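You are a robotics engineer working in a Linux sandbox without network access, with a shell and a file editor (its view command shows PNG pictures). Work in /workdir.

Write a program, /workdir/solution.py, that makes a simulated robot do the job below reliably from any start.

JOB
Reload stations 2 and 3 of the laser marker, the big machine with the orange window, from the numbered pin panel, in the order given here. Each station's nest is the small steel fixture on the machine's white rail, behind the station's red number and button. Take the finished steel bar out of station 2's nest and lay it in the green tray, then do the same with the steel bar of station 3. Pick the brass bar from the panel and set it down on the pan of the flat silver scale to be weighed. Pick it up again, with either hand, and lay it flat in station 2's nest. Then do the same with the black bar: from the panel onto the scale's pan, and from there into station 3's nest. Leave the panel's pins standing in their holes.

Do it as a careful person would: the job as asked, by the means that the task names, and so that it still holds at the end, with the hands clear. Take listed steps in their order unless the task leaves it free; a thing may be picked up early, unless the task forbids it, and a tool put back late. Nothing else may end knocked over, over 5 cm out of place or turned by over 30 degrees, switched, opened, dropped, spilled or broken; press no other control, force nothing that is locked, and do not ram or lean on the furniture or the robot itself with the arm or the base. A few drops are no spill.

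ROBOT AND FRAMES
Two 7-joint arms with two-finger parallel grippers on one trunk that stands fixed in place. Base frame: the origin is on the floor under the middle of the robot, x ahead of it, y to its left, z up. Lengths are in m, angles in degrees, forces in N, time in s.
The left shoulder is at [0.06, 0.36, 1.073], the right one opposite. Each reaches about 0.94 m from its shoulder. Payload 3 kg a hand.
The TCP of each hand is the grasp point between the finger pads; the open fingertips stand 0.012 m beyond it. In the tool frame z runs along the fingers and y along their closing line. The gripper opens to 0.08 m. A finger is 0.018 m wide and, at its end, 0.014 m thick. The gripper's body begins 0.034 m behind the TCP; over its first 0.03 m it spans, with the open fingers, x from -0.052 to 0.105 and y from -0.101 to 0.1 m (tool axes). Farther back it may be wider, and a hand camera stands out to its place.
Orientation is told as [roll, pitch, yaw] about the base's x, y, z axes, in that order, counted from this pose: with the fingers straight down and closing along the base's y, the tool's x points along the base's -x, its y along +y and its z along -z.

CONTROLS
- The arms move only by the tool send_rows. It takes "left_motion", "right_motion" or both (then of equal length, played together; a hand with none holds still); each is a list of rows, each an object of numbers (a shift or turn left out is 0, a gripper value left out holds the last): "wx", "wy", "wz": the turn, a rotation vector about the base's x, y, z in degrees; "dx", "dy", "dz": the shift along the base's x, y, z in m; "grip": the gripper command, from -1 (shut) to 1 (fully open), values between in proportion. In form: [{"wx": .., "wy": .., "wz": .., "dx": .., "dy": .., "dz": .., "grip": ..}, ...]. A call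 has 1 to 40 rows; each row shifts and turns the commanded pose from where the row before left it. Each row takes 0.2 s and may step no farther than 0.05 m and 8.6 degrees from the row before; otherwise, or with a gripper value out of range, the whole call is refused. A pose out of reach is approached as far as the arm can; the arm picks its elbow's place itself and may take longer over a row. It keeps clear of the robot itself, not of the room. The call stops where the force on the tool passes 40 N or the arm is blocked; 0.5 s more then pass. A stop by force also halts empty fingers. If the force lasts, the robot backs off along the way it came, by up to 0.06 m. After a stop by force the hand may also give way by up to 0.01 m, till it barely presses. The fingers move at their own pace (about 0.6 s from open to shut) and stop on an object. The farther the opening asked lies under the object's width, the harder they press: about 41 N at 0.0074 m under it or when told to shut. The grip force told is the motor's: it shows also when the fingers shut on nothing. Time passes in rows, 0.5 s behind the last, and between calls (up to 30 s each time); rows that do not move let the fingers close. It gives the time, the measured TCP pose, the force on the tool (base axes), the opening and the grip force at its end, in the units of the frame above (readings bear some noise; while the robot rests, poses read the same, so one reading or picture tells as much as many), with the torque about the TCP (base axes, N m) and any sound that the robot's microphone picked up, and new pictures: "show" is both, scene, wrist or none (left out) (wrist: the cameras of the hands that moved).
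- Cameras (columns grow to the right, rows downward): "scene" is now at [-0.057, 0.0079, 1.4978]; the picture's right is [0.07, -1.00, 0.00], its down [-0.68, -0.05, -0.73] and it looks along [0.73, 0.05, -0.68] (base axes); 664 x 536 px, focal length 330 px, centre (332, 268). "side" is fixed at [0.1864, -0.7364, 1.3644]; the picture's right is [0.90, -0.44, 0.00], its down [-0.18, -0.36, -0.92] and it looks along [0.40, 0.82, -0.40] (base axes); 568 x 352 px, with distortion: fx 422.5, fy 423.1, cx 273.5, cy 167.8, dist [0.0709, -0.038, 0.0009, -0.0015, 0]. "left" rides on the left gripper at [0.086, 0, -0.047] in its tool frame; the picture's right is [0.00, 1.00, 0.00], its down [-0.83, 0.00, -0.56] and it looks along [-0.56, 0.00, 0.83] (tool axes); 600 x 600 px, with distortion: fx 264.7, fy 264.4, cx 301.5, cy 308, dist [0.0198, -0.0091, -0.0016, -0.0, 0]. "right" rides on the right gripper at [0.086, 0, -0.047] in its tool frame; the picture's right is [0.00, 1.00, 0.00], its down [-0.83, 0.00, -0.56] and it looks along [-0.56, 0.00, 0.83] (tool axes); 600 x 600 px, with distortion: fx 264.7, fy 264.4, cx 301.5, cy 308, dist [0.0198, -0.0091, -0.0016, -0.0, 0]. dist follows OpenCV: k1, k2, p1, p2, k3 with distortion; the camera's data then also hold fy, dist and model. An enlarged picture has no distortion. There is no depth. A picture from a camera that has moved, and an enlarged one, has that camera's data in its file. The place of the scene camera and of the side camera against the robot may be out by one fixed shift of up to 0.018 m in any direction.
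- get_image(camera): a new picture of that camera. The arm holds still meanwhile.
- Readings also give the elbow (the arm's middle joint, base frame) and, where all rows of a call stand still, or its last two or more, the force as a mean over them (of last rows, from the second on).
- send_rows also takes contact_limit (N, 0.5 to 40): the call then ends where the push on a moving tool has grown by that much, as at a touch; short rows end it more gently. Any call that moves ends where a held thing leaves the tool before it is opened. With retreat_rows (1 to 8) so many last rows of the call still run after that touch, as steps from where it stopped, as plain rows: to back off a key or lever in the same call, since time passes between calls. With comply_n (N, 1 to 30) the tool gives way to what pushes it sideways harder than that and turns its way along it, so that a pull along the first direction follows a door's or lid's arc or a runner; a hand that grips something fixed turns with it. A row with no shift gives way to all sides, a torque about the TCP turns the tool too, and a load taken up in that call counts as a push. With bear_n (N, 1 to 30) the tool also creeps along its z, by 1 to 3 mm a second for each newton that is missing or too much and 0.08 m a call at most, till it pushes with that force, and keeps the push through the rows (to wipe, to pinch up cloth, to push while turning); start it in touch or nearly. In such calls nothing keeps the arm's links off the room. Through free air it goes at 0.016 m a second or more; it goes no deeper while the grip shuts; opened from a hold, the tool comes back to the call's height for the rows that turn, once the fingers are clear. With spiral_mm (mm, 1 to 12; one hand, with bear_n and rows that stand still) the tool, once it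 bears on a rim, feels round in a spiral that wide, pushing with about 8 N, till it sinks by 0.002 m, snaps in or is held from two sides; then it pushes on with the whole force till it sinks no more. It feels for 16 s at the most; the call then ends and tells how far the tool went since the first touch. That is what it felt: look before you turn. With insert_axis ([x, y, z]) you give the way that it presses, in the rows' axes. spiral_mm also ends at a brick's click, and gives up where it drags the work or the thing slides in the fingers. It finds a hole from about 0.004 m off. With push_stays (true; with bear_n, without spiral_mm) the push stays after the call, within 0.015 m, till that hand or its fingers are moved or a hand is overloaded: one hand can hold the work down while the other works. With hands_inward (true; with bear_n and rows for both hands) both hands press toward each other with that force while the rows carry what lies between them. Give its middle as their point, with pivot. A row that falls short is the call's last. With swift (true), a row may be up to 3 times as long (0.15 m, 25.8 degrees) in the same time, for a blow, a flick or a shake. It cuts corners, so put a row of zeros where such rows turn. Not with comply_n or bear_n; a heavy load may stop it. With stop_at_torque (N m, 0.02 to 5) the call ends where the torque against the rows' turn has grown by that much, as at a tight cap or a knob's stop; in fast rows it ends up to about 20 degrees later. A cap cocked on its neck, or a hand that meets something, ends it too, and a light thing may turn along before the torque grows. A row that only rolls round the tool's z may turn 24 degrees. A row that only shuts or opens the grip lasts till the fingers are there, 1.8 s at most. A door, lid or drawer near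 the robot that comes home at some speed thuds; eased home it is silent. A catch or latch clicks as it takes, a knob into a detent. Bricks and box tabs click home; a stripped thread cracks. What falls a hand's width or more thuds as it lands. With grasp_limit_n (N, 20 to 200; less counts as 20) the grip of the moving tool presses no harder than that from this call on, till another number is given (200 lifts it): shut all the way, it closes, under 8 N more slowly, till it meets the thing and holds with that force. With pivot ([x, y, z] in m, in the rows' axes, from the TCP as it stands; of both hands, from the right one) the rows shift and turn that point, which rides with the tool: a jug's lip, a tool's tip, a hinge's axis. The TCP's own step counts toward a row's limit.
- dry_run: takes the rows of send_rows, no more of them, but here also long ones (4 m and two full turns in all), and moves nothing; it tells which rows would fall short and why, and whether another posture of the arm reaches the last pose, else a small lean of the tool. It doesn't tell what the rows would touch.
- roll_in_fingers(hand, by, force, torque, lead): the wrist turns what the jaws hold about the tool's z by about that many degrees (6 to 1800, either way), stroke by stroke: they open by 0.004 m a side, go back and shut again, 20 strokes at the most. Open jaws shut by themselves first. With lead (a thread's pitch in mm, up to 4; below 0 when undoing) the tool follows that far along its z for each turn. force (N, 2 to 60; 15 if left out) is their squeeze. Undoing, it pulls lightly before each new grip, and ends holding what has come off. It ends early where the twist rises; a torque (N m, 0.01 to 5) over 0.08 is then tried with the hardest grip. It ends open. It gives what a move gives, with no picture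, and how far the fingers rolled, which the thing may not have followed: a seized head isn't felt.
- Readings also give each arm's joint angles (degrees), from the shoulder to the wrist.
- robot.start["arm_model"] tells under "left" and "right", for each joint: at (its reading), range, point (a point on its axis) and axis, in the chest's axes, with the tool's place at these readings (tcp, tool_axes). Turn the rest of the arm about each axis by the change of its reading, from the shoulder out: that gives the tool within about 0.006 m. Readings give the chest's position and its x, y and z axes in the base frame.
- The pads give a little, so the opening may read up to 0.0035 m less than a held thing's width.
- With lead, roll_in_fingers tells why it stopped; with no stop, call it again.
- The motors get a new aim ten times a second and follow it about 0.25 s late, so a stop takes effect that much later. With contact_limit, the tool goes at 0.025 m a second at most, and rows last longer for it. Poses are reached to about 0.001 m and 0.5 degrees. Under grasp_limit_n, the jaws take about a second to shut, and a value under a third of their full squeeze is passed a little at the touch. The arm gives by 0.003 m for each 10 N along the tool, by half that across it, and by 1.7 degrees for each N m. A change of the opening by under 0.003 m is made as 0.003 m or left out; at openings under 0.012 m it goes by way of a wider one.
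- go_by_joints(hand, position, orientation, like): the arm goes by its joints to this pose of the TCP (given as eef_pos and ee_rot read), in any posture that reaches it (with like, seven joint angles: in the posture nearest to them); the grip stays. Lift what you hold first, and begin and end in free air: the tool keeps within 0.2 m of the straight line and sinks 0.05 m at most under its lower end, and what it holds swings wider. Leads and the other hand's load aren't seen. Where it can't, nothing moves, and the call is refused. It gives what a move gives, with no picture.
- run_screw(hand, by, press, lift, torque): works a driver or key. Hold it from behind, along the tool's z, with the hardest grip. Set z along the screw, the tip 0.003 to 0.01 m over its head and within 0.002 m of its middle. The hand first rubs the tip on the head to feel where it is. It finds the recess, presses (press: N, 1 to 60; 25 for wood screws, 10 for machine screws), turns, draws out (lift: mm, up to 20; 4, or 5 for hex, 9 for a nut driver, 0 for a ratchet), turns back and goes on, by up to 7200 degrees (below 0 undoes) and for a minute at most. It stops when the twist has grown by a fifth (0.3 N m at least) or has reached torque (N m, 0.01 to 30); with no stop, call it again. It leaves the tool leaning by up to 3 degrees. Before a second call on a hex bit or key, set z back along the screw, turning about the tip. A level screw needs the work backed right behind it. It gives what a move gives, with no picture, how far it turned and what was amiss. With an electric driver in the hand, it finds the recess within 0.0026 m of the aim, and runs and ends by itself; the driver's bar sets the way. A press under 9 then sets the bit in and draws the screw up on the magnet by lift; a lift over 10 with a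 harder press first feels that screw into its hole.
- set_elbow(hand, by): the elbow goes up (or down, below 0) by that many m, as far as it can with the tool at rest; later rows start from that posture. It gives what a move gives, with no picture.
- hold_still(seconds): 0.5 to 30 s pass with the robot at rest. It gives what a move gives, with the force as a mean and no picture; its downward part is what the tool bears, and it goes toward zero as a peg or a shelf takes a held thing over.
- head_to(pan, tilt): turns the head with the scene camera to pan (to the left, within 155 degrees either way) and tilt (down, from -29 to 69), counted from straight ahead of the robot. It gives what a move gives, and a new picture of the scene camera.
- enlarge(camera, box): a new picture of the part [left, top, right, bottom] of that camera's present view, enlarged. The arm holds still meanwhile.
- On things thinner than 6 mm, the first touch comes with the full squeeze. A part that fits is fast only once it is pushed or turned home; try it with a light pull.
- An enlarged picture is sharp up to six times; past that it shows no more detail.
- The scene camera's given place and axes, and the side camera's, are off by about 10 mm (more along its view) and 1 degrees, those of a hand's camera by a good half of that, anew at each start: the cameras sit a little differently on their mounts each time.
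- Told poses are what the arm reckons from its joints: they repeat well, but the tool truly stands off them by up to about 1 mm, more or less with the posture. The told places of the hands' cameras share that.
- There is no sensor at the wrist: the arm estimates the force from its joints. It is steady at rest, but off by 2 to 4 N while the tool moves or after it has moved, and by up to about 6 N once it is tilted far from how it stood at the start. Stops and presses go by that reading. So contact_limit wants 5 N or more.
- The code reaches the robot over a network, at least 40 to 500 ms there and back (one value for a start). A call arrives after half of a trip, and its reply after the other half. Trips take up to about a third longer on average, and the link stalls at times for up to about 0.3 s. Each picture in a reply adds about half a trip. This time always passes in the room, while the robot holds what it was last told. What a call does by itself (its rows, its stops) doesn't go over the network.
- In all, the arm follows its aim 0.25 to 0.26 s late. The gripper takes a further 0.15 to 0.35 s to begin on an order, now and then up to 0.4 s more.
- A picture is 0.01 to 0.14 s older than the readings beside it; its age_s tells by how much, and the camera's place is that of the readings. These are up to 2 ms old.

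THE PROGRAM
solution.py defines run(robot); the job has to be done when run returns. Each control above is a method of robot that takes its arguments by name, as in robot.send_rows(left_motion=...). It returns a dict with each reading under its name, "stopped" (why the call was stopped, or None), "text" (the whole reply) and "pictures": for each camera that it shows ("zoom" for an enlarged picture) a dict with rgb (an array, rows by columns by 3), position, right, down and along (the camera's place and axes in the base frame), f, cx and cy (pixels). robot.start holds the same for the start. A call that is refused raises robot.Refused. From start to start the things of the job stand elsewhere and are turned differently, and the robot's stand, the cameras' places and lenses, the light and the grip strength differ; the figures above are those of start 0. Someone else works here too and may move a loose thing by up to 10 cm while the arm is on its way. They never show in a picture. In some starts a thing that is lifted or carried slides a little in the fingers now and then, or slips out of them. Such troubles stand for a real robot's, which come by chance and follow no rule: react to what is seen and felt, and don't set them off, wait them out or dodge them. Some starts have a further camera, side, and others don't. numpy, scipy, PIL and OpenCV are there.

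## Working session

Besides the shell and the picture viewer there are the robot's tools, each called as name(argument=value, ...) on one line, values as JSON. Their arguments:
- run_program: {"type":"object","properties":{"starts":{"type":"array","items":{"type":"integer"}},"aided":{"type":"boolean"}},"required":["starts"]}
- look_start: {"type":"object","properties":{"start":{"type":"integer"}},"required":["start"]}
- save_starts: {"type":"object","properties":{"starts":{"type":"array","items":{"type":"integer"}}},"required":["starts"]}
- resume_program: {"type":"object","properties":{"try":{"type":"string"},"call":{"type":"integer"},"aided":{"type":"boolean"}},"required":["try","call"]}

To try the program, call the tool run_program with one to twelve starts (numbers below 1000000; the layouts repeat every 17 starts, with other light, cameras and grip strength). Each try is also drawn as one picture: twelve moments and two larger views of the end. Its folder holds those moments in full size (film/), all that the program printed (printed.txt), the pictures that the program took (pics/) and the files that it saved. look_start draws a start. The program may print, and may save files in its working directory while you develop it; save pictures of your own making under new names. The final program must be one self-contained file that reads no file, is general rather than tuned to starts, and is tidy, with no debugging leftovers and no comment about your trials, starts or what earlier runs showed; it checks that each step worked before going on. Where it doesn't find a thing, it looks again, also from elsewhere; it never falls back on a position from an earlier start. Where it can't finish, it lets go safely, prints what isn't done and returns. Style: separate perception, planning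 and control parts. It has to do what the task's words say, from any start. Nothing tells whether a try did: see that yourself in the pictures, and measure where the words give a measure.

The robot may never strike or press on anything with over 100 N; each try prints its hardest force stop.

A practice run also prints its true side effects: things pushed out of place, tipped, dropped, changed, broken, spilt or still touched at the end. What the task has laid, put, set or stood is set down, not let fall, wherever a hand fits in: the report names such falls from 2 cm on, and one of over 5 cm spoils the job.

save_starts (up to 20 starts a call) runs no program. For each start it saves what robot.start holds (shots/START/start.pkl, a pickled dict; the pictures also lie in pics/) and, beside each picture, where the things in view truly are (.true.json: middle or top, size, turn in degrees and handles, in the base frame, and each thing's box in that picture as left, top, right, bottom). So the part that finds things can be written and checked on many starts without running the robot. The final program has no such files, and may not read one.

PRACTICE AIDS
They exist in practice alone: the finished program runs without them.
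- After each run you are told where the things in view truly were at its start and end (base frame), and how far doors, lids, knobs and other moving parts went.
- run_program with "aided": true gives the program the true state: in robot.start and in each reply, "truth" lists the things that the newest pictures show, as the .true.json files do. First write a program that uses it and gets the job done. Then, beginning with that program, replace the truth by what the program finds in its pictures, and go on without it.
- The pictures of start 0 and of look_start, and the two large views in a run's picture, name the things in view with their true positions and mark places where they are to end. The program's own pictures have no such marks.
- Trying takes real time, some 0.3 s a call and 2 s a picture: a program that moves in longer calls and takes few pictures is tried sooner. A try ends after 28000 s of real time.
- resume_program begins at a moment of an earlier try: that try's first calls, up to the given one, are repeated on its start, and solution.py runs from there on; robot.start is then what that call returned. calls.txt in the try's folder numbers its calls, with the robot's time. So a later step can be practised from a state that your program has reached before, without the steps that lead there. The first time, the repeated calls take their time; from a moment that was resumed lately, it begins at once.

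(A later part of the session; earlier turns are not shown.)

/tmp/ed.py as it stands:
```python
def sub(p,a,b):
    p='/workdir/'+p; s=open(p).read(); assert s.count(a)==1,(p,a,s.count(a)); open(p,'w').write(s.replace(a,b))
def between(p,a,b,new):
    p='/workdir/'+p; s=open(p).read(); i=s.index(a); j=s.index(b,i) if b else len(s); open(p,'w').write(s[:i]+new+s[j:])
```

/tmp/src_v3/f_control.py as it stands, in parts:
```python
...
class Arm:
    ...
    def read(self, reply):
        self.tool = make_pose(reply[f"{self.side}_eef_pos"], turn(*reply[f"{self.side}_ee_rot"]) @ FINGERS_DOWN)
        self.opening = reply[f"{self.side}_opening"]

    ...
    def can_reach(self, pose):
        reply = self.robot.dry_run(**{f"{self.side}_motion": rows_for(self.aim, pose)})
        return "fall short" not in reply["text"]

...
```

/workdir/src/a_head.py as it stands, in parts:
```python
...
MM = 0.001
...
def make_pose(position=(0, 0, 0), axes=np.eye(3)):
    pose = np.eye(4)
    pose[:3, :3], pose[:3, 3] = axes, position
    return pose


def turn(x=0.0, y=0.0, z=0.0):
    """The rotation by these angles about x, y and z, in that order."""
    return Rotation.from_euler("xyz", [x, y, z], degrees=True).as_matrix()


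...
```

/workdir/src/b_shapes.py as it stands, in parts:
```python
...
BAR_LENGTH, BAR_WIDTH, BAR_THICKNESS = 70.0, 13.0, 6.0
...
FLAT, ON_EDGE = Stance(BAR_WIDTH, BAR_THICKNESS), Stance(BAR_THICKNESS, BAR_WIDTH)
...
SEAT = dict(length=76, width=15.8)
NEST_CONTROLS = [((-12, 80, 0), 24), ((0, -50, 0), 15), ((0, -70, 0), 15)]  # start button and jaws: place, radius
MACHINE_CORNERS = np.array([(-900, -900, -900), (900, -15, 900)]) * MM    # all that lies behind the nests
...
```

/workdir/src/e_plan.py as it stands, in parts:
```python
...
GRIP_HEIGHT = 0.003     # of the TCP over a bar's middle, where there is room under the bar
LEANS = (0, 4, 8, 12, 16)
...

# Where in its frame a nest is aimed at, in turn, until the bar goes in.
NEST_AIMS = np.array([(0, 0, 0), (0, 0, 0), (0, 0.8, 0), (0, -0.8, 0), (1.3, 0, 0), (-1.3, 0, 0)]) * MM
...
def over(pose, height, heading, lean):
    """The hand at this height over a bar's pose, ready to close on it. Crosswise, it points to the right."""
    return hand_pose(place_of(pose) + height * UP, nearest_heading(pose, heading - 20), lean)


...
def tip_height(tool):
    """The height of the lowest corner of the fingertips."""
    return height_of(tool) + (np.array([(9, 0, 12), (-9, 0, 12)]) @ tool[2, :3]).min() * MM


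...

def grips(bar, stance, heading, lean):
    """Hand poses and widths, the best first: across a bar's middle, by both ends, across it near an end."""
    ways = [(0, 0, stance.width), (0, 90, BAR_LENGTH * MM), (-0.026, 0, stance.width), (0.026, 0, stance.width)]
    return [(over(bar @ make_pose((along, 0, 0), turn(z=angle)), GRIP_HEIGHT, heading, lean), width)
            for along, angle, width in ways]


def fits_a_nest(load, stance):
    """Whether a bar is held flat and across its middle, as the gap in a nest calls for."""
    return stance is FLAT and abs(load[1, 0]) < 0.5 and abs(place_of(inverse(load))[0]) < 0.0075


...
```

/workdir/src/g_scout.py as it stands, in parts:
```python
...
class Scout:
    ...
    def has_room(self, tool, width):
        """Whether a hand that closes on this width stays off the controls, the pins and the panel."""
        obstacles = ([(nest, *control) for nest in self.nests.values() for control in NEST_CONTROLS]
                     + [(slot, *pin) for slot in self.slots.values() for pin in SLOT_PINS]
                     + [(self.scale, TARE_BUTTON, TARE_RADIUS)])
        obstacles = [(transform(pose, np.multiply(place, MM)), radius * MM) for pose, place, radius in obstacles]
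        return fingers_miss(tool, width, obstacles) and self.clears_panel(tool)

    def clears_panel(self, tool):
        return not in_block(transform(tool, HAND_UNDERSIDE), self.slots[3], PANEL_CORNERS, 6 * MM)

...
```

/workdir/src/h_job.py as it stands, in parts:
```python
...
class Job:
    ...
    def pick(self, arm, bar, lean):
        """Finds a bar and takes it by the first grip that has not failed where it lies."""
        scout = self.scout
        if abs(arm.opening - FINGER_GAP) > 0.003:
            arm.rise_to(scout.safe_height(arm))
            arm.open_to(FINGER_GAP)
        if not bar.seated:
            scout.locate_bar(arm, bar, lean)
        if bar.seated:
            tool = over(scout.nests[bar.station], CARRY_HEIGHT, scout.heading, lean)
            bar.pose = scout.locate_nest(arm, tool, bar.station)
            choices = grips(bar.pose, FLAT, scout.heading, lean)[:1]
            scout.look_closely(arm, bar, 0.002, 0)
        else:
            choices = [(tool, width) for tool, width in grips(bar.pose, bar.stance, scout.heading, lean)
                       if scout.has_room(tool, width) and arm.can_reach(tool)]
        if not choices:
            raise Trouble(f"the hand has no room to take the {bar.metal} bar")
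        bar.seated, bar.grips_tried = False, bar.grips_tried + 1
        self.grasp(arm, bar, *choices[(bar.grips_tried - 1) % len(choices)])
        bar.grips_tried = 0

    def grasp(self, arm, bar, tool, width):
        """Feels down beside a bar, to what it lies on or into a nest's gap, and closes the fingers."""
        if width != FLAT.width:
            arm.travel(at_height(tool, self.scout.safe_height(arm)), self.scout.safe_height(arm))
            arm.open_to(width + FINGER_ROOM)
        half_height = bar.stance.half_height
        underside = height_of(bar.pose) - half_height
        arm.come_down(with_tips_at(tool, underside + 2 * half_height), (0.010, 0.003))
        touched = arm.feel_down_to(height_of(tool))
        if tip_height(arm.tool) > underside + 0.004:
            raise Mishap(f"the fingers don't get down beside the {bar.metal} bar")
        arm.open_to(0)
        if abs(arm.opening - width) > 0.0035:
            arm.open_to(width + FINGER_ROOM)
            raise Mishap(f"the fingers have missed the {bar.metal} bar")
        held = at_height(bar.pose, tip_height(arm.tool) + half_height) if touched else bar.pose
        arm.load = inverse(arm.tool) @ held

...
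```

```bash
cd /workdir; f(){ awk "/$2/{c++} c>=$3" runs/020_start$1/trace.txt | grep -vE "! (grasp|pick|come_down) Mishap\('the hand met.*XX" | cut -c1-7,12-150 | sed 's/  */ /g' | head -$4; }; f 12 INJECT 2 48; echo; f 4 INJECT 2 30; echo; f 2 INJECT 5 12
```

```text
 212.1 INJECT (624.4 -254.6 965.4 h-135.0)
 212.1 ! put_in_tray Slipped('the bar slipped out of the fingers')
 212.1 > pick right steel(624.0 -253.9 961.9 h44.8) 0
 215.0 - find_bars = (663.8 -288.0 901.6 h45.6) s0.68 n291 #45 r0.2 l0.028 ERR [ 0.6 -0.5 -1.4] 0.6 tilt 0 cpu4
 215.0 - find_bars = (637.8 -324.4 928.2 h44.6) s0.63 n264 #45 E r0.2 l0.028 ERR [-43.6 -7.9 25.2] -0.4 tilt 0 cpu4
 226.4 - find_bars = (664.1 -288.1 900.9 h44.7) s0.89 n226 #46 r0.02 l0.028 ERR [ 0.8 -0.8 -2.1] -0.3 tilt 0 
 226.4 > grasp right steel(664.1 -288.1 900.9 h44.7) (682.6 -269.8 903.9 h-135.3) 0.013 ERR [ 0.8 -0.8 -2.1] -0.3 tilt 0
 229.9 ! come_down Mishap('the hand met something')
 229.9 ! grasp Mishap('the hand met something')
 229.9 ! pick Mishap('the hand met something')
 229.9 > pick right steel(664.1 -288.1 900.9 h44.7) 0
 232.3 - find_bars = (663.2 -287.8 900.9 h44.8) s0.84 n226 #47 r0.2 l0.000 ERR [ 0.3 -0. -2.1] -0.2 tilt 0 
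 236.7 - find_bars = (663.2 -288.5 902.0 h45.2) s0.87 n226 #48 r0.02 l0.028 ERR [-0.2 -0.5 -1. ] 0.2 tilt 0 
 236.7 > grasp right steel(663.2 -288.5 902.0 h45.2) (681.5 -270.1 905.0 h-134.8) 0.013 ERR [-0.2 -0.5 -1. ] 0.2 tilt 0
 240.1 ! come_down Mishap('the hand met something')
 240.1 ! grasp Mishap('the hand met something')
 240.1 ! pick Mishap('the hand met something')
 240.1 > pick right steel(663.2 -288.5 902.0 h45.2) 0
 242.6 - find_bars = (662.7 -288.3 902.0 h44.7) s0.92 n226 #49 r0.2 l0.000 ERR [-0.5 -0. -1. ] -0.3 tilt 0 
 246.9 - find_bars = (667.0 -284.6 898.2 h44.8) s0.89 n226 #50 r0.02 l0.028 ERR [ 5.2 -0.4 -4.8] -0.2 tilt 0 
 246.9 > grasp right steel(663.1 -288.3 902.0 h45.1) (681.4 -269.9 905.0 h-134.9) 0.013 ERR [-0.2 -0.3 -1. ] 0.1 tilt 0
 250.4 ! come_down Mishap('the hand met something')
 250.4 ! grasp Mishap('the hand met something')
 250.4 ! pick Mishap('the hand met something')
 250.4 > pick right steel(663.1 -288.3 902.0 h45.1) 0
 252.9 - find_bars = (663.0 -288.6 902.0 h44.7) s0.88 n226 #51 r0.2 l0.000 ERR [-0.4 -0.5 -1. ] -0.3 tilt 0 
 257.2 - find_bars = (664.8 -286.9 900.4 h44.7) s0.87 n226 #52 r0.02 l0.028 ERR [ 2. -0.5 -2.6] -0.3 tilt 0 
 257.2 > grasp right steel(664.8 -286.9 900.4 h44.7) (683.3 -268.6 903.4 h-135.3) 0.013 ERR [ 2. -0.5 -2.6] -0.3 tilt 0
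 260.6 ! come_down Mishap('the hand met something')
 260.6 ! grasp Mishap('the hand met something')
 260.6 ! pick Mishap('the hand met something')
 260.6 > pick right steel(664.8 -286.9 900.4 h44.7) 0
 263.1 - find_bars = (663.3 -288.1 900.4 h44.7) s0.94 n226 #53 r0.2 l0.000 ERR [ 0.1 -0.3 -2.6] -0.3 tilt 0 
 267.3 - find_bars = (664.7 -286.9 900.3 h44.7) s0.89 n226 #54 r0.02 l0.028 ERR [ 2. -0.4 -2.7] -0.3 tilt 0 
 267.3 > grasp right steel(663.2 -288.4 901.9 h45.0) (681.6 -270.0 904.9 h-135.0) 0.013 ERR [-0.2 -0.4 -1.1] -0.0 tilt 0
 271.1 ! come_down Mishap('the hand met something')
 271.1 ! grasp Mishap('the hand met something')
 271.1 ! pick Mishap('the hand met something')
 271.1 > pick right steel(663.2 -288.4 901.9 h45.0) 0
 273.5 - find_bars = (663.1 -288.3 901.9 h44.9) s0.92 n226 #55 r0.2 l0.000 ERR [-0.1 -0.3 -1.1] -0.1 tilt 0 
 278.1 - find_bars = (663.1 -288.4 902.0 h45.2) s0.85 n226 #56 r0.02 l0.028 ERR [-0.2 -0.3 -1. ] 0.2 tilt 0 
 278.1 > grasp right steel(663.1 -288.4 902.0 h45.2) (681.4 -269.9 905.0 h-134.8) 0.013 ERR [-0.2 -0.3 -1. ] 0.2 tilt 0
 281.6 ! come_down Mishap('the hand met something')
 281.6 ! grasp Mishap('the hand met something')
 281.6 ! pick Mishap('the hand met something')
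 281.6 > pick right steel(663.1 -288.4 902.0 h45.2) 0
 284.1 - find_bars = (663.2 -288.3 902.0 h44.8) s0.88 n226 #57 r0.2 l0.000 ERR [-0. -0.3 -1. ] -0.2 tilt 0 
 288.6 - find_bars = (663.3 -288.4 901.8 h45.0) s0.87 n226 #58 r0.02 l0.028 ERR [-0.1 -0.5 -1.2] -0.0 tilt 0 

 159.1 INJECT (608.9 -315.1 965.9 h-134.8)
 159.1 ! put_in_tray Slipped('the bar slipped out of the fingers')
 159.1 > pick right steel(609.0 -314.7 962.0 h44.4) 0
 161.7 - find_bars = (618.4 -328.7 895.5 h58.8) s0.87 n291 #39 r0.2 l0.030 ERR [ 1.9 -0.1 -7.5] -0.2 tilt 14 cpu4
 168.9 - find_bars = (618.4 -326.2 897.2 h58.4) s0.69 n226 #40 r0.02 l0.028 ERR [ 3.7 1.7 -5.8] -0.6 tilt 14 
 168.9 > grasp right steel(616.6 -329.2 898.4 h58.5) (616.6 -329.2 901.4 h148.5) 0.07 ERR [ 0.2 0.8 -4.6] -0.5 tilt 14
 179.4 - come_down = None miss [-0.3 -0.3 -0.7] 0.27 goal (616.6 -329.2 913.4 h148.5) 
 181.8 - feel_to = True (616.8 -329.7 912.2 h148.7) tips 900.2 
 181.8 ! grasp Mishap("the fingers don't get down beside the steel bar")
 181.8 ! pick Mishap("the fingers don't get down beside the steel bar")
 181.8 > pick right steel(616.6 -329.2 898.4 h58.5) 0
 187.4 - find_bars = (617.9 -328.4 898.4 h59.1) s0.88 n291 #41 r0.2 l0.000 ERR [ 1.8 0.5 -4.6] 0.1 tilt 14 
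 191.3 - find_bars = (617.6 -327.6 897.6 h58.4) s0.68 n226 #42 r0.02 l0.028 ERR [ 2.1 1.3 -5.4] -0.6 tilt 14 
 191.3 > grasp right steel(617.6 -327.6 897.6 h58.4) (631.2 -305.4 900.6 h-121.6) 0.013 ERR [ 2.1 1.3 -5.4] -0.6 tilt 14
 196.0 - come_down = None miss [-0.1 0.4 0.1] 0.41 goal (631.2 -305.4 912.6 h-121.6) 
 198.5 - feel_to = True (631.1 -305.1 912.3 h-121.9) tips 900.3 
 198.5 ! grasp Mishap("the fingers don't get down beside the steel bar")
 198.5 ! pick Mishap("the fingers don't get down beside the steel bar")
 198.5 > pick right steel(617.6 -327.6 897.6 h58.4) 0
 201.0 - find_bars = (618.0 -328.3 897.6 h59.2) s0.90 n291 #43 r0.2 l0.000 ERR [ 1.9 0.5 -5.4] 0.2 tilt 14 
 204.8 - find_bars = (618.3 -326.6 897.8 h58.4) s0.65 n226 #44 r0.02 l0.028 ERR [ 3.3 1.5 -5.2] -0.6 tilt 14 
 204.8 > grasp right steel(618.2 -326.7 898.1 h58.4) (618.2 -326.7 901.1 h148.4) 0.07 ERR [ 3.2 1.5 -4.9] -0.6 tilt 14
 215.4 - come_down = None miss [ 0.1 -0.1 0.3] 0.41 goal (618.2 -326.7 913.1 h148.4) 
 217.7 - feel_to = True (618.3 -326.9 912.0 h148.5) tips 900.0 
 217.7 ! grasp Mishap("the fingers don't get down beside the steel bar")
 217.7 ! pick Mishap("the fingers don't get down beside the steel bar")
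 217.7 > pick right steel(618.2 -326.7 898.1 h58.4) 0
 223.3 - find_bars = (618.2 -328.5 898.1 h59.1) s0.88 n291 #45 r0.2 l0.000 ERR [ 1.9 0.3 -4.9] 0.1 tilt 14 
 227.2 - find_bars = (618.0 -326.7 897.9 h58.5) s0.64 n226 #46 r0.02 l0.028 ERR [ 3. 1.6 -5.1] -0.5 tilt 14 
 227.2 > grasp right steel(618.0 -326.7 897.9 h58.5) (631.6 -304.6 900.9 h-121.5) 0.013 ERR [ 3. 1.6 -5.1] -0.5 tilt 14

 550.7 INJECT (564.9 134.1 1008.7 h-134.9)
 550.7 ! put_on_scale Slipped('the bar slipped out of the fingers')
 550.7 > pick left black(564.8 133.7 999.7 h45.1) 0
 554.4 - find_bars = (588.2 173.4 886.9 h43.7) s0.86 n291 #76 r0.2 l0.049 ERR [ 4.7 0.2 -10.1] 0.7 tilt 1 cpu5
 564.2 - find_bars = (584.5 168.7 895.3 h43.3) s0.94 n226 #77 r0.02 l0.028 ERR [-1.3 -0.5 -1.7] 0.3 tilt 1 
 564.2 ! pick Trouble('the hand has no room to take the black bar')
 564.2 ! weigh Trouble('the hand has no room to take the black bar')
 564.2 ! FAILED weigh the black bar the hand has no room to take the black bar
 570.6 > reload 
 570.6 > pick right brass(857.6 -232.4 920.4 h44.1) 16
 574.2 - find_bars = (858.7 -230.9 920.4 h44.8) s0.75 n226 #78 r0.2 l0.000 ERR [ 1.3 -1.1 -0.6] -0.2 tilt 0 
 574.2 - find_bars = (855.0 -234.5 925.7 h44.7) s0.90 n226 #78 r0.2 l0.027 ERR [-3.9 -1.1 4.7] -0.3 tilt 0 cpu5
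```

```bash
cd /workdir; python3 - <<'E'
exec(open('/tmp/ed.py').read())
between('src/e_plan.py','def grips(','def fits_a_nest','''def grip_at(bar, stance, grip, heading, lean):
    """The hand's pose for one of the grips on a bar, and the width on which it closes."""
    along, angle = grip
    tool = over(bar @ make_pose((along, 0, 0), turn(z=angle)), GRIP_HEIGHT, heading, lean)
    return tool, BAR_LENGTH * MM if angle else stance.width


''')
sub('src/e_plan.py','''# Where in its frame a nest''','''# The grips on a bar, the best first, as shift along it and turn: across its middle, by both ends, near an end.
GRIPS = [(0, 0), (0, 90), (-0.026, 0), (0.026, 0), (-0.033, 0), (0.033, 0)]

# Where in its frame a nest''')
sub('src/b_shapes.py','((-12, 80, 0), 24)','((-12, 80, 0), 17)')
sub('src/g_scout.py','''    def clears_panel(''','''    def possible_grips(self, arm, bar, least_lean):
        """The grips on a bar that a hand has the room and the reach for, each with as little lean as it can."""
        for grip in GRIPS:
            for lean in LEANS[LEANS.index(least_lean):]:
                tool, width = grip_at(bar.pose, bar.stance, grip, self.heading, lean)
                if self.has_room(tool, width) and arm.can_reach(tool):
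                    yield tool, width
                    break

    def clears_panel(''')
sub('src/h_job.py','''grips(bar.pose, FLAT, scout.heading, lean)[:1]''','''[grip_at(bar.pose, FLAT, GRIPS[0], scout.heading, lean)]''')
between('src/h_job.py','''            choices = [(tool, width) for''','''        if not choices''','''            choices = list(scout.possible_grips(arm, bar, lean))
''')
sub('src/h_job.py','''        if tip_height(arm.tool) > underside + 0.004:
''','''        if tip_height(arm.tool) > underside + 0.003 + bar.grips_tried * MM:     # a tilted bar may lie higher than it looks
''')
E
./build.sh dev
```

```text
1452 solution.py
```

run_program(starts=[27,28,29,30,31,32,33,34,35,36,37,38], aided=true)

```text
start 27: the program ran to its end; ended at 286 s after 220 calls; force stops 0; side effects: none; picture: runs/021_start27/film.png
truly, at the start (base frame, m): steel bar middle [0.823, -0.196, 0.921], turned 135.0 degrees; done tray top [0.332, 0.078, 0.879], turned 135.0 degrees; steel bar middle [0.646, -0.372, 0.921], turned 135.0 degrees; brass bar middle [0.687, 0.353, 0.965], turned 135.0 degrees; parts scale pan top [0.51, 0.147, 0.894], turned -135.0 degrees; station two nest top [0.823, -0.196, 0.918], turned 135.0 degrees; black aluminium bar middle [0.636, 0.404, 0.965], turned 135.0 degrees; station three nest top [0.646, -0.372, 0.918], turned 135.0 degrees; locating pin middle [0.625, 0.378, 0.963], turned 135.0 degrees; locating pin middle [0.661, 0.342, 0.963], turned 135.0 degrees; locating pin middle [0.61, 0.393, 0.963], turned 135.0 degrees; locating pin middle [0.676, 0.327, 0.963], turned 135.0 degrees; locating pin middle [0.711, 0.292, 0.963], turned 135.0 degrees; locating pin middle [0.662, 0.415, 0.963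], turned 135.0 degrees; locating pin middle [0.698, 0.379, 0.963], turned 135.0 degrees; locating pin middle [0.647, 0.43, 0.963], turned 135.0 degrees
truly, at the end (base frame, m): steel bar middle [0.308, 0.102, 0.882], turned 136.0 degrees; done tray top [0.332, 0.078, 0.879], turned 135.0 degrees; steel bar middle [0.357, 0.052, 0.882], turned 134.0 degrees; brass bar middle [0.822, -0.195, 0.921], turned 135.0 degrees; parts scale pan top [0.51, 0.147, 0.894], turned -135.0 degrees; station two nest top [0.823, -0.196, 0.918], turned 135.0 degrees; black aluminium bar middle [0.646, -0.373, 0.921], turned 135.0 degrees; station three nest top [0.646, -0.372, 0.918], turned 135.0 degrees; station three button flap middle [0.577, -0.317, 0.893], turned to -0.0 degrees (shut 0.0, open 115.0); station three start button middle [0.583, -0.322, 0.891], slid to -0.0 (shut 0.0, open 0.004); locating pin middle [0.61, 0.393, 0.963], turned 135.0 degrees; locating pin middle [0.625, 0.378, 0.963], turned 135.0 degrees; locating pin middle [0.647, 0.43, 0.963], turned 135.0 degrees; locating pin middle [0.662, 0.415, 0.963], turned 135.0 degrees; station three upper jaw middle [0.697, -0.423, 0.931], slid to -0.0 (shut 0.0, open 0.004); station three lower jaw middle [0.697, -0.423, 0.911], slid to -0.0 (shut 0.0, open 0.004)
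truly, parts that move: station three button flap turns from 0 (shut) to 115 (open) degrees: -0 at the start, -0 to -0 on the way, -0 at the end; station three start button slides from 0 (shut) to 4 (open) mm: -0 at the start, -0 to -0 on the way, -0 at the end; station three upper jaw slides from 0 (shut) to 4 (open) mm: -0 at the start, -0 to -0 on the way, -0 at the end; station two upper jaw slides from 0 (shut) to 4 (open) mm: -0 at the start, -0 to -0 on the way, -0 at the end; station two lower jaw slides from 0 (shut) to 4 (open) mm: -0 at the start, -0 to -0 on the way, -0 at the end; station two start button slides from 0 (shut) to 4 (open) mm: -0 at the start, -0 to -0 on the way, -0 at the end; station two button flap turns from 0 (shut) to 115 (open) degrees: -0 at the start, -0 to -0 on the way, -0 at the end; station two swivel head turns from 0 (shut) to 180 (open) degrees: 0 at the start, 0 to 0 on the way, 0 at the end

start 28: the program ran to its end; ended at 268 s after 222 calls; force stops 0; side effects: none; picture: runs/021_start28/film.png
truly, at the start (base frame, m): steel bar middle [0.823, -0.196, 0.921], turned 135.0 degrees; done tray top [0.419, -0.033, 0.879], turned 135.0 degrees; steel bar middle [0.646, -0.372, 0.921], turned 135.0 degrees; brass bar middle [0.687, 0.353, 0.965], turned 135.0 degrees; parts scale pan top [0.6, 0.038, 0.894], turned -134.0 degrees; station two nest top [0.823, -0.196, 0.918], turned 135.0 degrees; black aluminium bar middle [0.636, 0.404, 0.965], turned 135.0 degrees; station three nest top [0.646, -0.372, 0.918], turned 135.0 degrees; locating pin middle [0.625, 0.378, 0.963], turned 135.0 degrees; locating pin middle [0.61, 0.393, 0.963], turned 135.0 degrees; locating pin middle [0.661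, 0.342, 0.963], turned 135.0 degrees; locating pin middle [0.676, 0.327, 0.963], turned 135.0 degrees; locating pin middle [0.711, 0.292, 0.963], turned 135.0 degrees; locating pin middle [0.662, 0.415, 0.963], turned 135.0 degrees; locating pin middle [0.647, 0.43, 0.963], turned 135.0 degrees; locating pin middle [0.698, 0.379, 0.963], turned 135.0 degrees
truly, at the end (base frame, m): steel bar middle [0.393, -0.008, 0.882], turned 133.0 degrees; done tray top [0.419, -0.033, 0.879], turned 135.0 degrees; steel bar middle [0.445, -0.058, 0.882], turned 135.0 degrees; brass bar middle [0.823, -0.196, 0.921], turned 135.0 degrees; parts scale pan top [0.6, 0.038, 0.894], turned -134.0 degrees; station two nest top [0.823, -0.196, 0.918], turned 135.0 degrees; black aluminium bar middle [0.647, -0.373, 0.921], turned 134.0 degrees; station three nest top [0.646, -0.372, 0.918], turned 135.0 degrees; station three button flap middle [0.577, -0.317, 0.893], turned to -0.0 degrees (shut 0.0, open 115.0); station three start button middle [0.583, -0.322, 0.891], slid to -0.0 (shut 0.0, open 0.004); locating pin middle [0.61, 0.393, 0.963], turned 135.0 degrees; locating pin middle [0.625, 0.378, 0.963], turned 135.0 degrees; locating pin middle [0.647, 0.43, 0.963], turned 135.0 degrees; locating pin middle [0.662, 0.415, 0.963], turned 135.0 degrees; station three upper jaw middle [0.697, -0.423, 0.931], slid to -0.0 (shut 0.0, open 0.004); locating pin middle [0.661, 0.342, 0.963], turned 135.0 degrees
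truly, parts that move: station three upper jaw slides from 0 (shut) to 4 (open) mm: -0 at the start, -0 to -0 on the way, -0 at the end; station three button flap turns from 0 (shut) to 115 (open) degrees: -0 at the start, -0 to -0 on the way, -0 at the end; station three start button slides from 0 (shut) to 4 (open) mm: -0 at the start, -0 to -0 on the way, -0 at the end; station two upper jaw slides from 0 (shut) to 4 (open) mm: -0 at the start, -0 to -0 on the way, -0 at the end; station two lower jaw slides from 0 (shut) to 4 (open) mm: -0 at the start, -0 to -0 on the way, -0 at the end; station two start button slides from 0 (shut) to 4 (open) mm: -0 at the start, -0 to -0 on the way, -0 at the end; station two button flap turns from 0 (shut) to 115 (open) degrees: -0 at the start, -0 to -0 on the way, -0 at the end; station two swivel head turns from 0 (shut) to 180 (open) degrees: 0 at the start, 0 to 0 on the way, 0 at the end

start 29: the program ran to its end; ended at 345 s after 273 calls; force stops 0; side effects: none; picture: runs/021_start29/film.png
truly, at the start (base frame, m): steel bar middle [0.858, -0.16, 0.921], turned 135.0 degrees; done tray top [0.375, 0.105, 0.88], turned 135.0 degrees; steel bar middle [0.681, -0.337, 0.921], turned 135.0 degrees; brass bar middle [0.722, 0.388, 0.965], turned 135.0 degrees; parts scale pan top [0.554, 0.174, 0.894], turned -135.0 degrees; station two nest top [0.858, -0.16, 0.918], turned 135.0 degrees; black aluminium bar middle [0.672, 0.439, 0.965], turned 135.0 degrees; station three nest top [0.681, -0.337, 0.918], turned 135.0 degrees; locating pin middle [0.646, 0.428, 0.963], turned 135.0 degrees; locating pin middle [0.661, 0.413, 0.963], turned 135.0 degrees; locating pin middle [0.696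, 0.378, 0.963], turned 135.0 degrees; locating pin middle [0.683, 0.465, 0.963], turned 135.0 degrees; locating pin middle [0.698, 0.45, 0.963], turned 135.0 degrees; locating pin middle [0.711, 0.362, 0.963], turned 135.0 degrees; locating pin middle [0.733, 0.415, 0.963], turned 135.0 degrees; locating pin middle [0.748, 0.399, 0.963], turned 135.0 degrees
truly, at the end (base frame, m): steel bar middle [0.351, 0.131, 0.883], turned 131.0 degrees; done tray top [0.375, 0.106, 0.88], turned 135.0 degrees; steel bar middle [0.398, 0.08, 0.883], turned 131.0 degrees; brass bar middle [0.858, -0.161, 0.921], turned 135.0 degrees; parts scale pan top [0.554, 0.174, 0.894], turned -135.0 degrees; station two nest top [0.858, -0.16, 0.918], turned 135.0 degrees; black aluminium bar middle [0.681, -0.338, 0.921], turned 135.0 degrees; station three nest top [0.681, -0.337, 0.918], turned 135.0 degrees; station three button flap middle [0.613, -0.282, 0.893], turned to -0.0 degrees (shut 0.0, open 115.0); station three start button middle [0.618, -0.287, 0.891], slid to -0.0 (shut 0.0, open 0.004); locating pin middle [0.646, 0.428, 0.963], turned 135.0 degrees; locating pin middle [0.661, 0.413, 0.963], turned 135.0 degrees; station four button flap middle [0.436, -0.459, 0.893], turned to -0.0 degrees (shut 0.0, open 115.0); station four start button middle [0.441, -0.464, 0.891], slid to -0.0 (shut 0.0, open 0.004); locating pin middle [0.683, 0.465, 0.963], turned 135.0 degrees; station three upper jaw middle [0.732, -0.388, 0.931], slid to -0.0 (shut 0.0, open 0.004)
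truly, parts that move: station three upper jaw slides from 0 (shut) to 4 (open) mm: -0 at the start, -0 to -0 on the way, -0 at the end; station three button flap turns from 0 (shut) to 115 (open) degrees: -0 at the start, -0 to -0 on the way, -0 at the end; station three start button slides from 0 (shut) to 4 (open) mm: -0 at the start, -0 to -0 on the way, -0 at the end; station four button flap turns from 0 (shut) to 115 (open) degrees: -0 at the start, -0 to -0 on the way, -0 at the end; station four start button slides from 0 (shut) to 4 (open) mm: -0 at the start, -0 to -0 on the way, -0 at the end; station two upper jaw slides from 0 (shut) to 4 (open) mm: -0 at the start, -0 to -0 on the way, -0 at the end; station two lower jaw slides from 0 (shut) to 4 (open) mm: -0 at the start, -0 to -0 on the way, -0 at the end; station two start button slides from 0 (shut) to 4 (open) mm: -0 at the start, -0 to -0 on the way, -0 at the end

start 30: the program ran to its end; ended at 313 s after 232 calls; force stops 0; side effects: none; picture: runs/021_start30/film.png
truly, at the start (base frame, m): steel bar middle [0.787, -0.16, 0.921], turned 135.0 degrees; done tray top [0.295, 0.115, 0.879], turned 135.0 degrees; steel bar middle [0.61, -0.337, 0.921], turned 135.0 degrees; brass bar middle [0.652, 0.388, 0.965], turned 135.0 degrees; parts scale pan top [0.474, 0.184, 0.894], turned -135.0 degrees; station two nest top [0.787, -0.16, 0.918], turned 135.0 degrees; black aluminium bar middle [0.601, 0.439, 0.965], turned 135.0 degrees; station three nest top [0.61, -0.337, 0.918], turned 135.0 degrees; station three button flap middle [0.542, -0.282, 0.893], turned to -0.0 degrees (shut 0.0, open 115.0); station three start button middle [0.547, -0.287,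 0.891], slid to -0.0 (shut 0.0, open 0.004); station two button flap middle [0.719, -0.105, 0.893], turned to -0.0 degrees (shut 0.0, open 115.0); station two start button middle [0.724, -0.11, 0.891], slid to -0.0 (shut 0.0, open 0.004); station three upper jaw middle [0.661, -0.388, 0.931], slid to -0.0 (shut 0.0, open 0.004); locating pin middle [0.626, 0.378, 0.963], turned 135.0 degrees; locating pin middle [0.641, 0.362, 0.963], turned 135.0 degrees; locating pin middle [0.59, 0.413, 0.963], turned 135.0 degrees
truly, at the end (base frame, m): steel bar middle [0.271, 0.141, 0.882], turned 135.0 degrees; done tray top [0.295, 0.115, 0.879], turned 135.0 degrees; steel bar middle [0.322, 0.091, 0.882], turned 137.0 degrees; brass bar middle [0.787, -0.16, 0.921], turned 135.0 degrees; parts scale pan top [0.474, 0.184, 0.894], turned -135.0 degrees; station two nest top [0.787, -0.16, 0.918], turned 135.0 degrees; black aluminium bar middle [0.612, -0.337, 0.921], turned 135.0 degrees; station three nest top [0.61, -0.337, 0.918], turned 135.0 degrees; locating pin middle [0.575, 0.428, 0.963], turned 135.0 degrees; locating pin middle [0.59, 0.413, 0.963], turned 135.0 degrees; station three button flap middle [0.542, -0.282, 0.893], turned to -0.0 degrees (shut 0.0, open 115.0); station three start button middle [0.547, -0.287, 0.891], slid to -0.0 (shut 0.0, open 0.004); locating pin middle [0.612, 0.465, 0.963], turned 135.0 degrees; station three upper jaw middle [0.661, -0.388, 0.931], slid to -0.0 (shut 0.0, open 0.004); locating pin middle [0.627, 0.45, 0.963], turned 135.0 degrees; locating pin middle [0.626, 0.378, 0.963], turned 135.0 degrees
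truly, parts that move: station three button flap turns from 0 (shut) to 115 (open) degrees: -0 at the start, -0 to -0 on the way, -0 at the end; station three start button slides from 0 (shut) to 4 (open) mm: -0 at the start, -0 to -0 on the way, -0 at the end; station two button flap turns from 0 (shut) to 115 (open) degrees: -0 at the start, -0 to -0 on the way, -0 at the end; station two start button slides from 0 (shut) to 4 (open) mm: -0 at the start, -0 to -0 on the way, -0 at the end; station three upper jaw slides from 0 (shut) to 4 (open) mm: -0 at the start, -0 to -0 on the way, -0 at the end; station two upper jaw slides from 0 (shut) to 4 (open) mm: -0 at the start, -0 to -0 on the way, -0 at the end; station two lower jaw slides from 0 (shut) to 4 (open) mm: -0 at the start, -0 to -0 on the way, -0 at the end; station two swivel head turns from 0 (shut) to 180 (open) degrees: 0 at the start, 0 to 0 on the way, 0 at the end

start 31: the program ran to its end; ended at 285 s after 241 calls; force stops 0; side effects: none; picture: runs/021_start31/film.png
truly, at the start (base frame, m): steel bar middle [0.858, -0.231, 0.921], turned 135.0 degrees; done tray top [0.351, 0.059, 0.879], turned 135.0 degrees; steel bar middle [0.681, -0.408, 0.921], turned 135.0 degrees; brass bar middle [0.722, 0.318, 0.965], turned 135.0 degrees; parts scale pan top [0.53, 0.127, 0.894], turned -135.0 degrees; station two nest top [0.858, -0.231, 0.918], turned 135.0 degrees; black aluminium bar middle [0.672, 0.368, 0.965], turned 135.0 degrees; station three nest top [0.681, -0.408, 0.918], turned 135.0 degrees; locating pin middle [0.646, 0.357, 0.963], turned 135.0 degrees; locating pin middle [0.661, 0.342, 0.963], turned 135.0 degrees; locating pin middle [0.696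, 0.307, 0.963], turned 135.0 degrees; locating pin middle [0.711, 0.292, 0.963], turned 135.0 degrees; locating pin middle [0.683, 0.394, 0.963], turned 135.0 degrees; locating pin middle [0.698, 0.379, 0.963], turned 135.0 degrees; locating pin middle [0.733, 0.344, 0.963], turned 135.0 degrees; locating pin middle [0.748, 0.329, 0.963], turned 135.0 degrees
truly, at the end (base frame, m): steel bar middle [0.329, 0.085, 0.882], turned 135.0 degrees; done tray top [0.351, 0.059, 0.879], turned 135.0 degrees; steel bar middle [0.377, 0.035, 0.882], turned 136.0 degrees; brass bar middle [0.859, -0.231, 0.921], turned 135.0 degrees; parts scale pan top [0.53, 0.127, 0.894], turned -135.0 degrees; station two nest top [0.858, -0.231, 0.918], turned 135.0 degrees; black aluminium bar middle [0.681, -0.408, 0.921], turned 135.0 degrees; station three nest top [0.681, -0.408, 0.918], turned 135.0 degrees; station three button flap middle [0.613, -0.353, 0.893], turned to -0.0 degrees (shut 0.0, open 115.0); station three start button middle [0.618, -0.358, 0.891], slid to -0.0 (shut 0.0, open 0.004); locating pin middle [0.646, 0.357, 0.963], turned 135.0 degrees; locating pin middle [0.661, 0.342, 0.963], turned 135.0 degrees; locating pin middle [0.683, 0.394, 0.963], turned 135.0 degrees; locating pin middle [0.698, 0.379, 0.963], turned 135.0 degrees; station three upper jaw middle [0.732, -0.459, 0.931], slid to -0.0 (shut 0.0, open 0.004); station four button flap middle [0.436, -0.529, 0.893], turned to -0.0 degrees (shut 0.0, open 115.0)
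truly, parts that move: station three button flap turns from 0 (shut) to 115 (open) degrees: -0 at the start, -0 to -0 on the way, -0 at the end; station three start button slides from 0 (shut) to 4 (open) mm: -0 at the start, -0 to -0 on the way, -0 at the end; station three upper jaw slides from 0 (shut) to 4 (open) mm: -0 at the start, -0 to -0 on the way, -0 at the end; station four button flap turns from 0 (shut) to 115 (open) degrees: -0 at the start, -0 to -0 on the way, -0 at the end; parts scale tare button slides from 0 (shut) to 2 (open) mm: -0 at the start, -0 to -0 on the way, -0 at the end; station two upper jaw slides from 0 (shut) to 4 (open) mm: -0 at the start, -0 to -0 on the way, -0 at the end; station two lower jaw slides from 0 (shut) to 4 (open) mm: -0 at the start, -0 to -0 on the way, -0 at the end; station two start button slides from 0 (shut) to 4 (open) mm: -0 at the start, -0 to -0 on the way, -0 at the end

start 32: the program ran to its end; ended at 262 s after 221 calls; force stops 0; side effects: none; picture: runs/021_start32/film.png
truly, at the start (base frame, m): steel bar middle [0.858, -0.231, 0.921], turned 135.0 degrees; done tray top [0.455, -0.069, 0.879], turned 135.0 degrees; steel bar middle [0.681, -0.408, 0.921], turned 135.0 degrees; brass bar middle [0.722, 0.318, 0.965], turned 135.0 degrees; parts scale pan top [0.636, 0.002, 0.894], turned -134.0 degrees; station two nest top [0.858, -0.231, 0.918], turned 135.0 degrees; black aluminium bar middle [0.672, 0.368, 0.965], turned 135.0 degrees; station three nest top [0.681, -0.408, 0.918], turned 135.0 degrees; locating pin middle [0.661, 0.342, 0.963], turned 135.0 degrees; locating pin middle [0.696, 0.307, 0.963], turned 135.0 degrees; locating pin middle [0.646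, 0.357, 0.963], turned 135.0 degrees; locating pin middle [0.711, 0.292, 0.963], turned 135.0 degrees; locating pin middle [0.747, 0.256, 0.963], turned 135.0 degrees; locating pin middle [0.762, 0.241, 0.963], turned 135.0 degrees; station three button flap middle [0.613, -0.353, 0.893], turned to -0.0 degrees (shut 0.0, open 115.0); station three start button middle [0.618, -0.358, 0.891], slid to -0.0 (shut 0.0, open 0.004)
truly, at the end (base frame, m): steel bar middle [0.431, -0.044, 0.882], turned 135.0 degrees; done tray top [0.455, -0.069, 0.879], turned 135.0 degrees; steel bar middle [0.478, -0.091, 0.882], turned 147.0 degrees; brass bar middle [0.858, -0.23, 0.921], turned 135.0 degrees; parts scale pan top [0.636, 0.002, 0.894], turned -134.0 degrees; station two nest top [0.858, -0.231, 0.918], turned 135.0 degrees; black aluminium bar middle [0.682, -0.408, 0.921], turned 135.0 degrees; station three nest top [0.681, -0.408, 0.918], turned 135.0 degrees; station three button flap middle [0.613, -0.353, 0.893], turned to -0.0 degrees (shut 0.0, open 115.0); station three start button middle [0.618, -0.358, 0.891], slid to -0.0 (shut 0.0, open 0.004); locating pin middle [0.646, 0.357, 0.963], turned 135.0 degrees; locating pin middle [0.661, 0.342, 0.963], turned 135.0 degrees; locating pin middle [0.683, 0.394, 0.963], turned 135.0 degrees; locating pin middle [0.698, 0.379, 0.963], turned 135.0 degrees; station three upper jaw middle [0.732, -0.459, 0.931], slid to -0.0 (shut 0.0, open 0.004); station four button flap middle [0.436, -0.529, 0.893], turned to -0.0 degrees (shut 0.0, open 115.0)
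truly, parts that move: station three button flap turns from 0 (shut) to 115 (open) degrees: -0 at the start, -0 to -0 on the way, -0 at the end; station three start button slides from 0 (shut) to 4 (open) mm: -0 at the start, -0 to -0 on the way, -0 at the end; station two button flap turns from 0 (shut) to 115 (open) degrees: -0 at the start, -0 to -0 on the way, -0 at the end; station three upper jaw slides from 0 (shut) to 4 (open) mm: -0 at the start, -0 to -0 on the way, -0 at the end; station four button flap turns from 0 (shut) to 115 (open) degrees: -0 at the start, -0 to -0 on the way, -0 at the end; station two upper jaw slides from 0 (shut) to 4 (open) mm: -0 at the start, -0 to -0 on the way, -0 at the end; station two lower jaw slides from 0 (shut) to 4 (open) mm: -0 at the start, -0 to -0 on the way, -0 at the end; station two start button slides from 0 (shut) to 4 (open) mm: -0 at the start, -0 to -0 on the way, -0 at the end

start 33: the program ran to its end; ended at 254 s after 223 calls; force stops 0; side effects: none; picture: runs/021_start33/film.png
truly, at the start (base frame, m): steel bar middle [0.823, -0.196, 0.921], turned 135.0 degrees; done tray top [0.422, -0.03, 0.879], turned 135.0 degrees; steel bar middle [0.646, -0.372, 0.921], turned 135.0 degrees; brass bar middle [0.687, 0.353, 0.965], turned 135.0 degrees; parts scale pan top [0.601, 0.038, 0.894], turned -135.0 degrees; station two nest top [0.823, -0.196, 0.918], turned 135.0 degrees; black aluminium bar middle [0.636, 0.404, 0.965], turned 135.0 degrees; station three nest top [0.646, -0.372, 0.918], turned 135.0 degrees; station three button flap middle [0.577, -0.317, 0.893], turned to -0.0 degrees (shut 0.0, open 115.0); station three start button middle [0.583,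 -0.322, 0.891], slid to -0.0 (shut 0.0, open 0.004); locating pin middle [0.61, 0.393, 0.963], turned 135.0 degrees; locating pin middle [0.625, 0.378, 0.963], turned 135.0 degrees; locating pin middle [0.661, 0.342, 0.963], turned 135.0 degrees; locating pin middle [0.676, 0.327, 0.963], turned 135.0 degrees; station three upper jaw middle [0.697, -0.423, 0.931], slid to -0.0 (shut 0.0, open 0.004); station two button flap middle [0.754, -0.14, 0.893], turned to -0.0 degrees (shut 0.0, open 115.0)
truly, at the end (base frame, m): steel bar middle [0.399, -0.007, 0.882], turned 136.0 degrees; done tray top [0.422, -0.03, 0.879], turned 135.0 degrees; steel bar middle [0.447, -0.055, 0.882], turned 136.0 degrees; brass bar middle [0.823, -0.195, 0.921], turned 135.0 degrees; parts scale pan top [0.601, 0.038, 0.894], turned -135.0 degrees; station two nest top [0.823, -0.196, 0.918], turned 135.0 degrees; black aluminium bar middle [0.646, -0.372, 0.921], turned 135.0 degrees; station three nest top [0.646, -0.372, 0.918], turned 135.0 degrees; station three button flap middle [0.577, -0.317, 0.893], turned to -0.0 degrees (shut 0.0, open 115.0); station three start button middle [0.583, -0.322, 0.891], slid to -0.0 (shut 0.0, open 0.004); locating pin middle [0.61, 0.393, 0.963], turned 135.0 degrees; locating pin middle [0.625, 0.378, 0.963], turned 135.0 degrees; locating pin middle [0.647, 0.43, 0.963], turned 135.0 degrees; locating pin middle [0.662, 0.415, 0.963], turned 135.0 degrees; station three upper jaw middle [0.697, -0.423, 0.931], slid to -0.0 (shut 0.0, open 0.004); locating pin middle [0.661, 0.342, 0.963], turned 135.0 degrees
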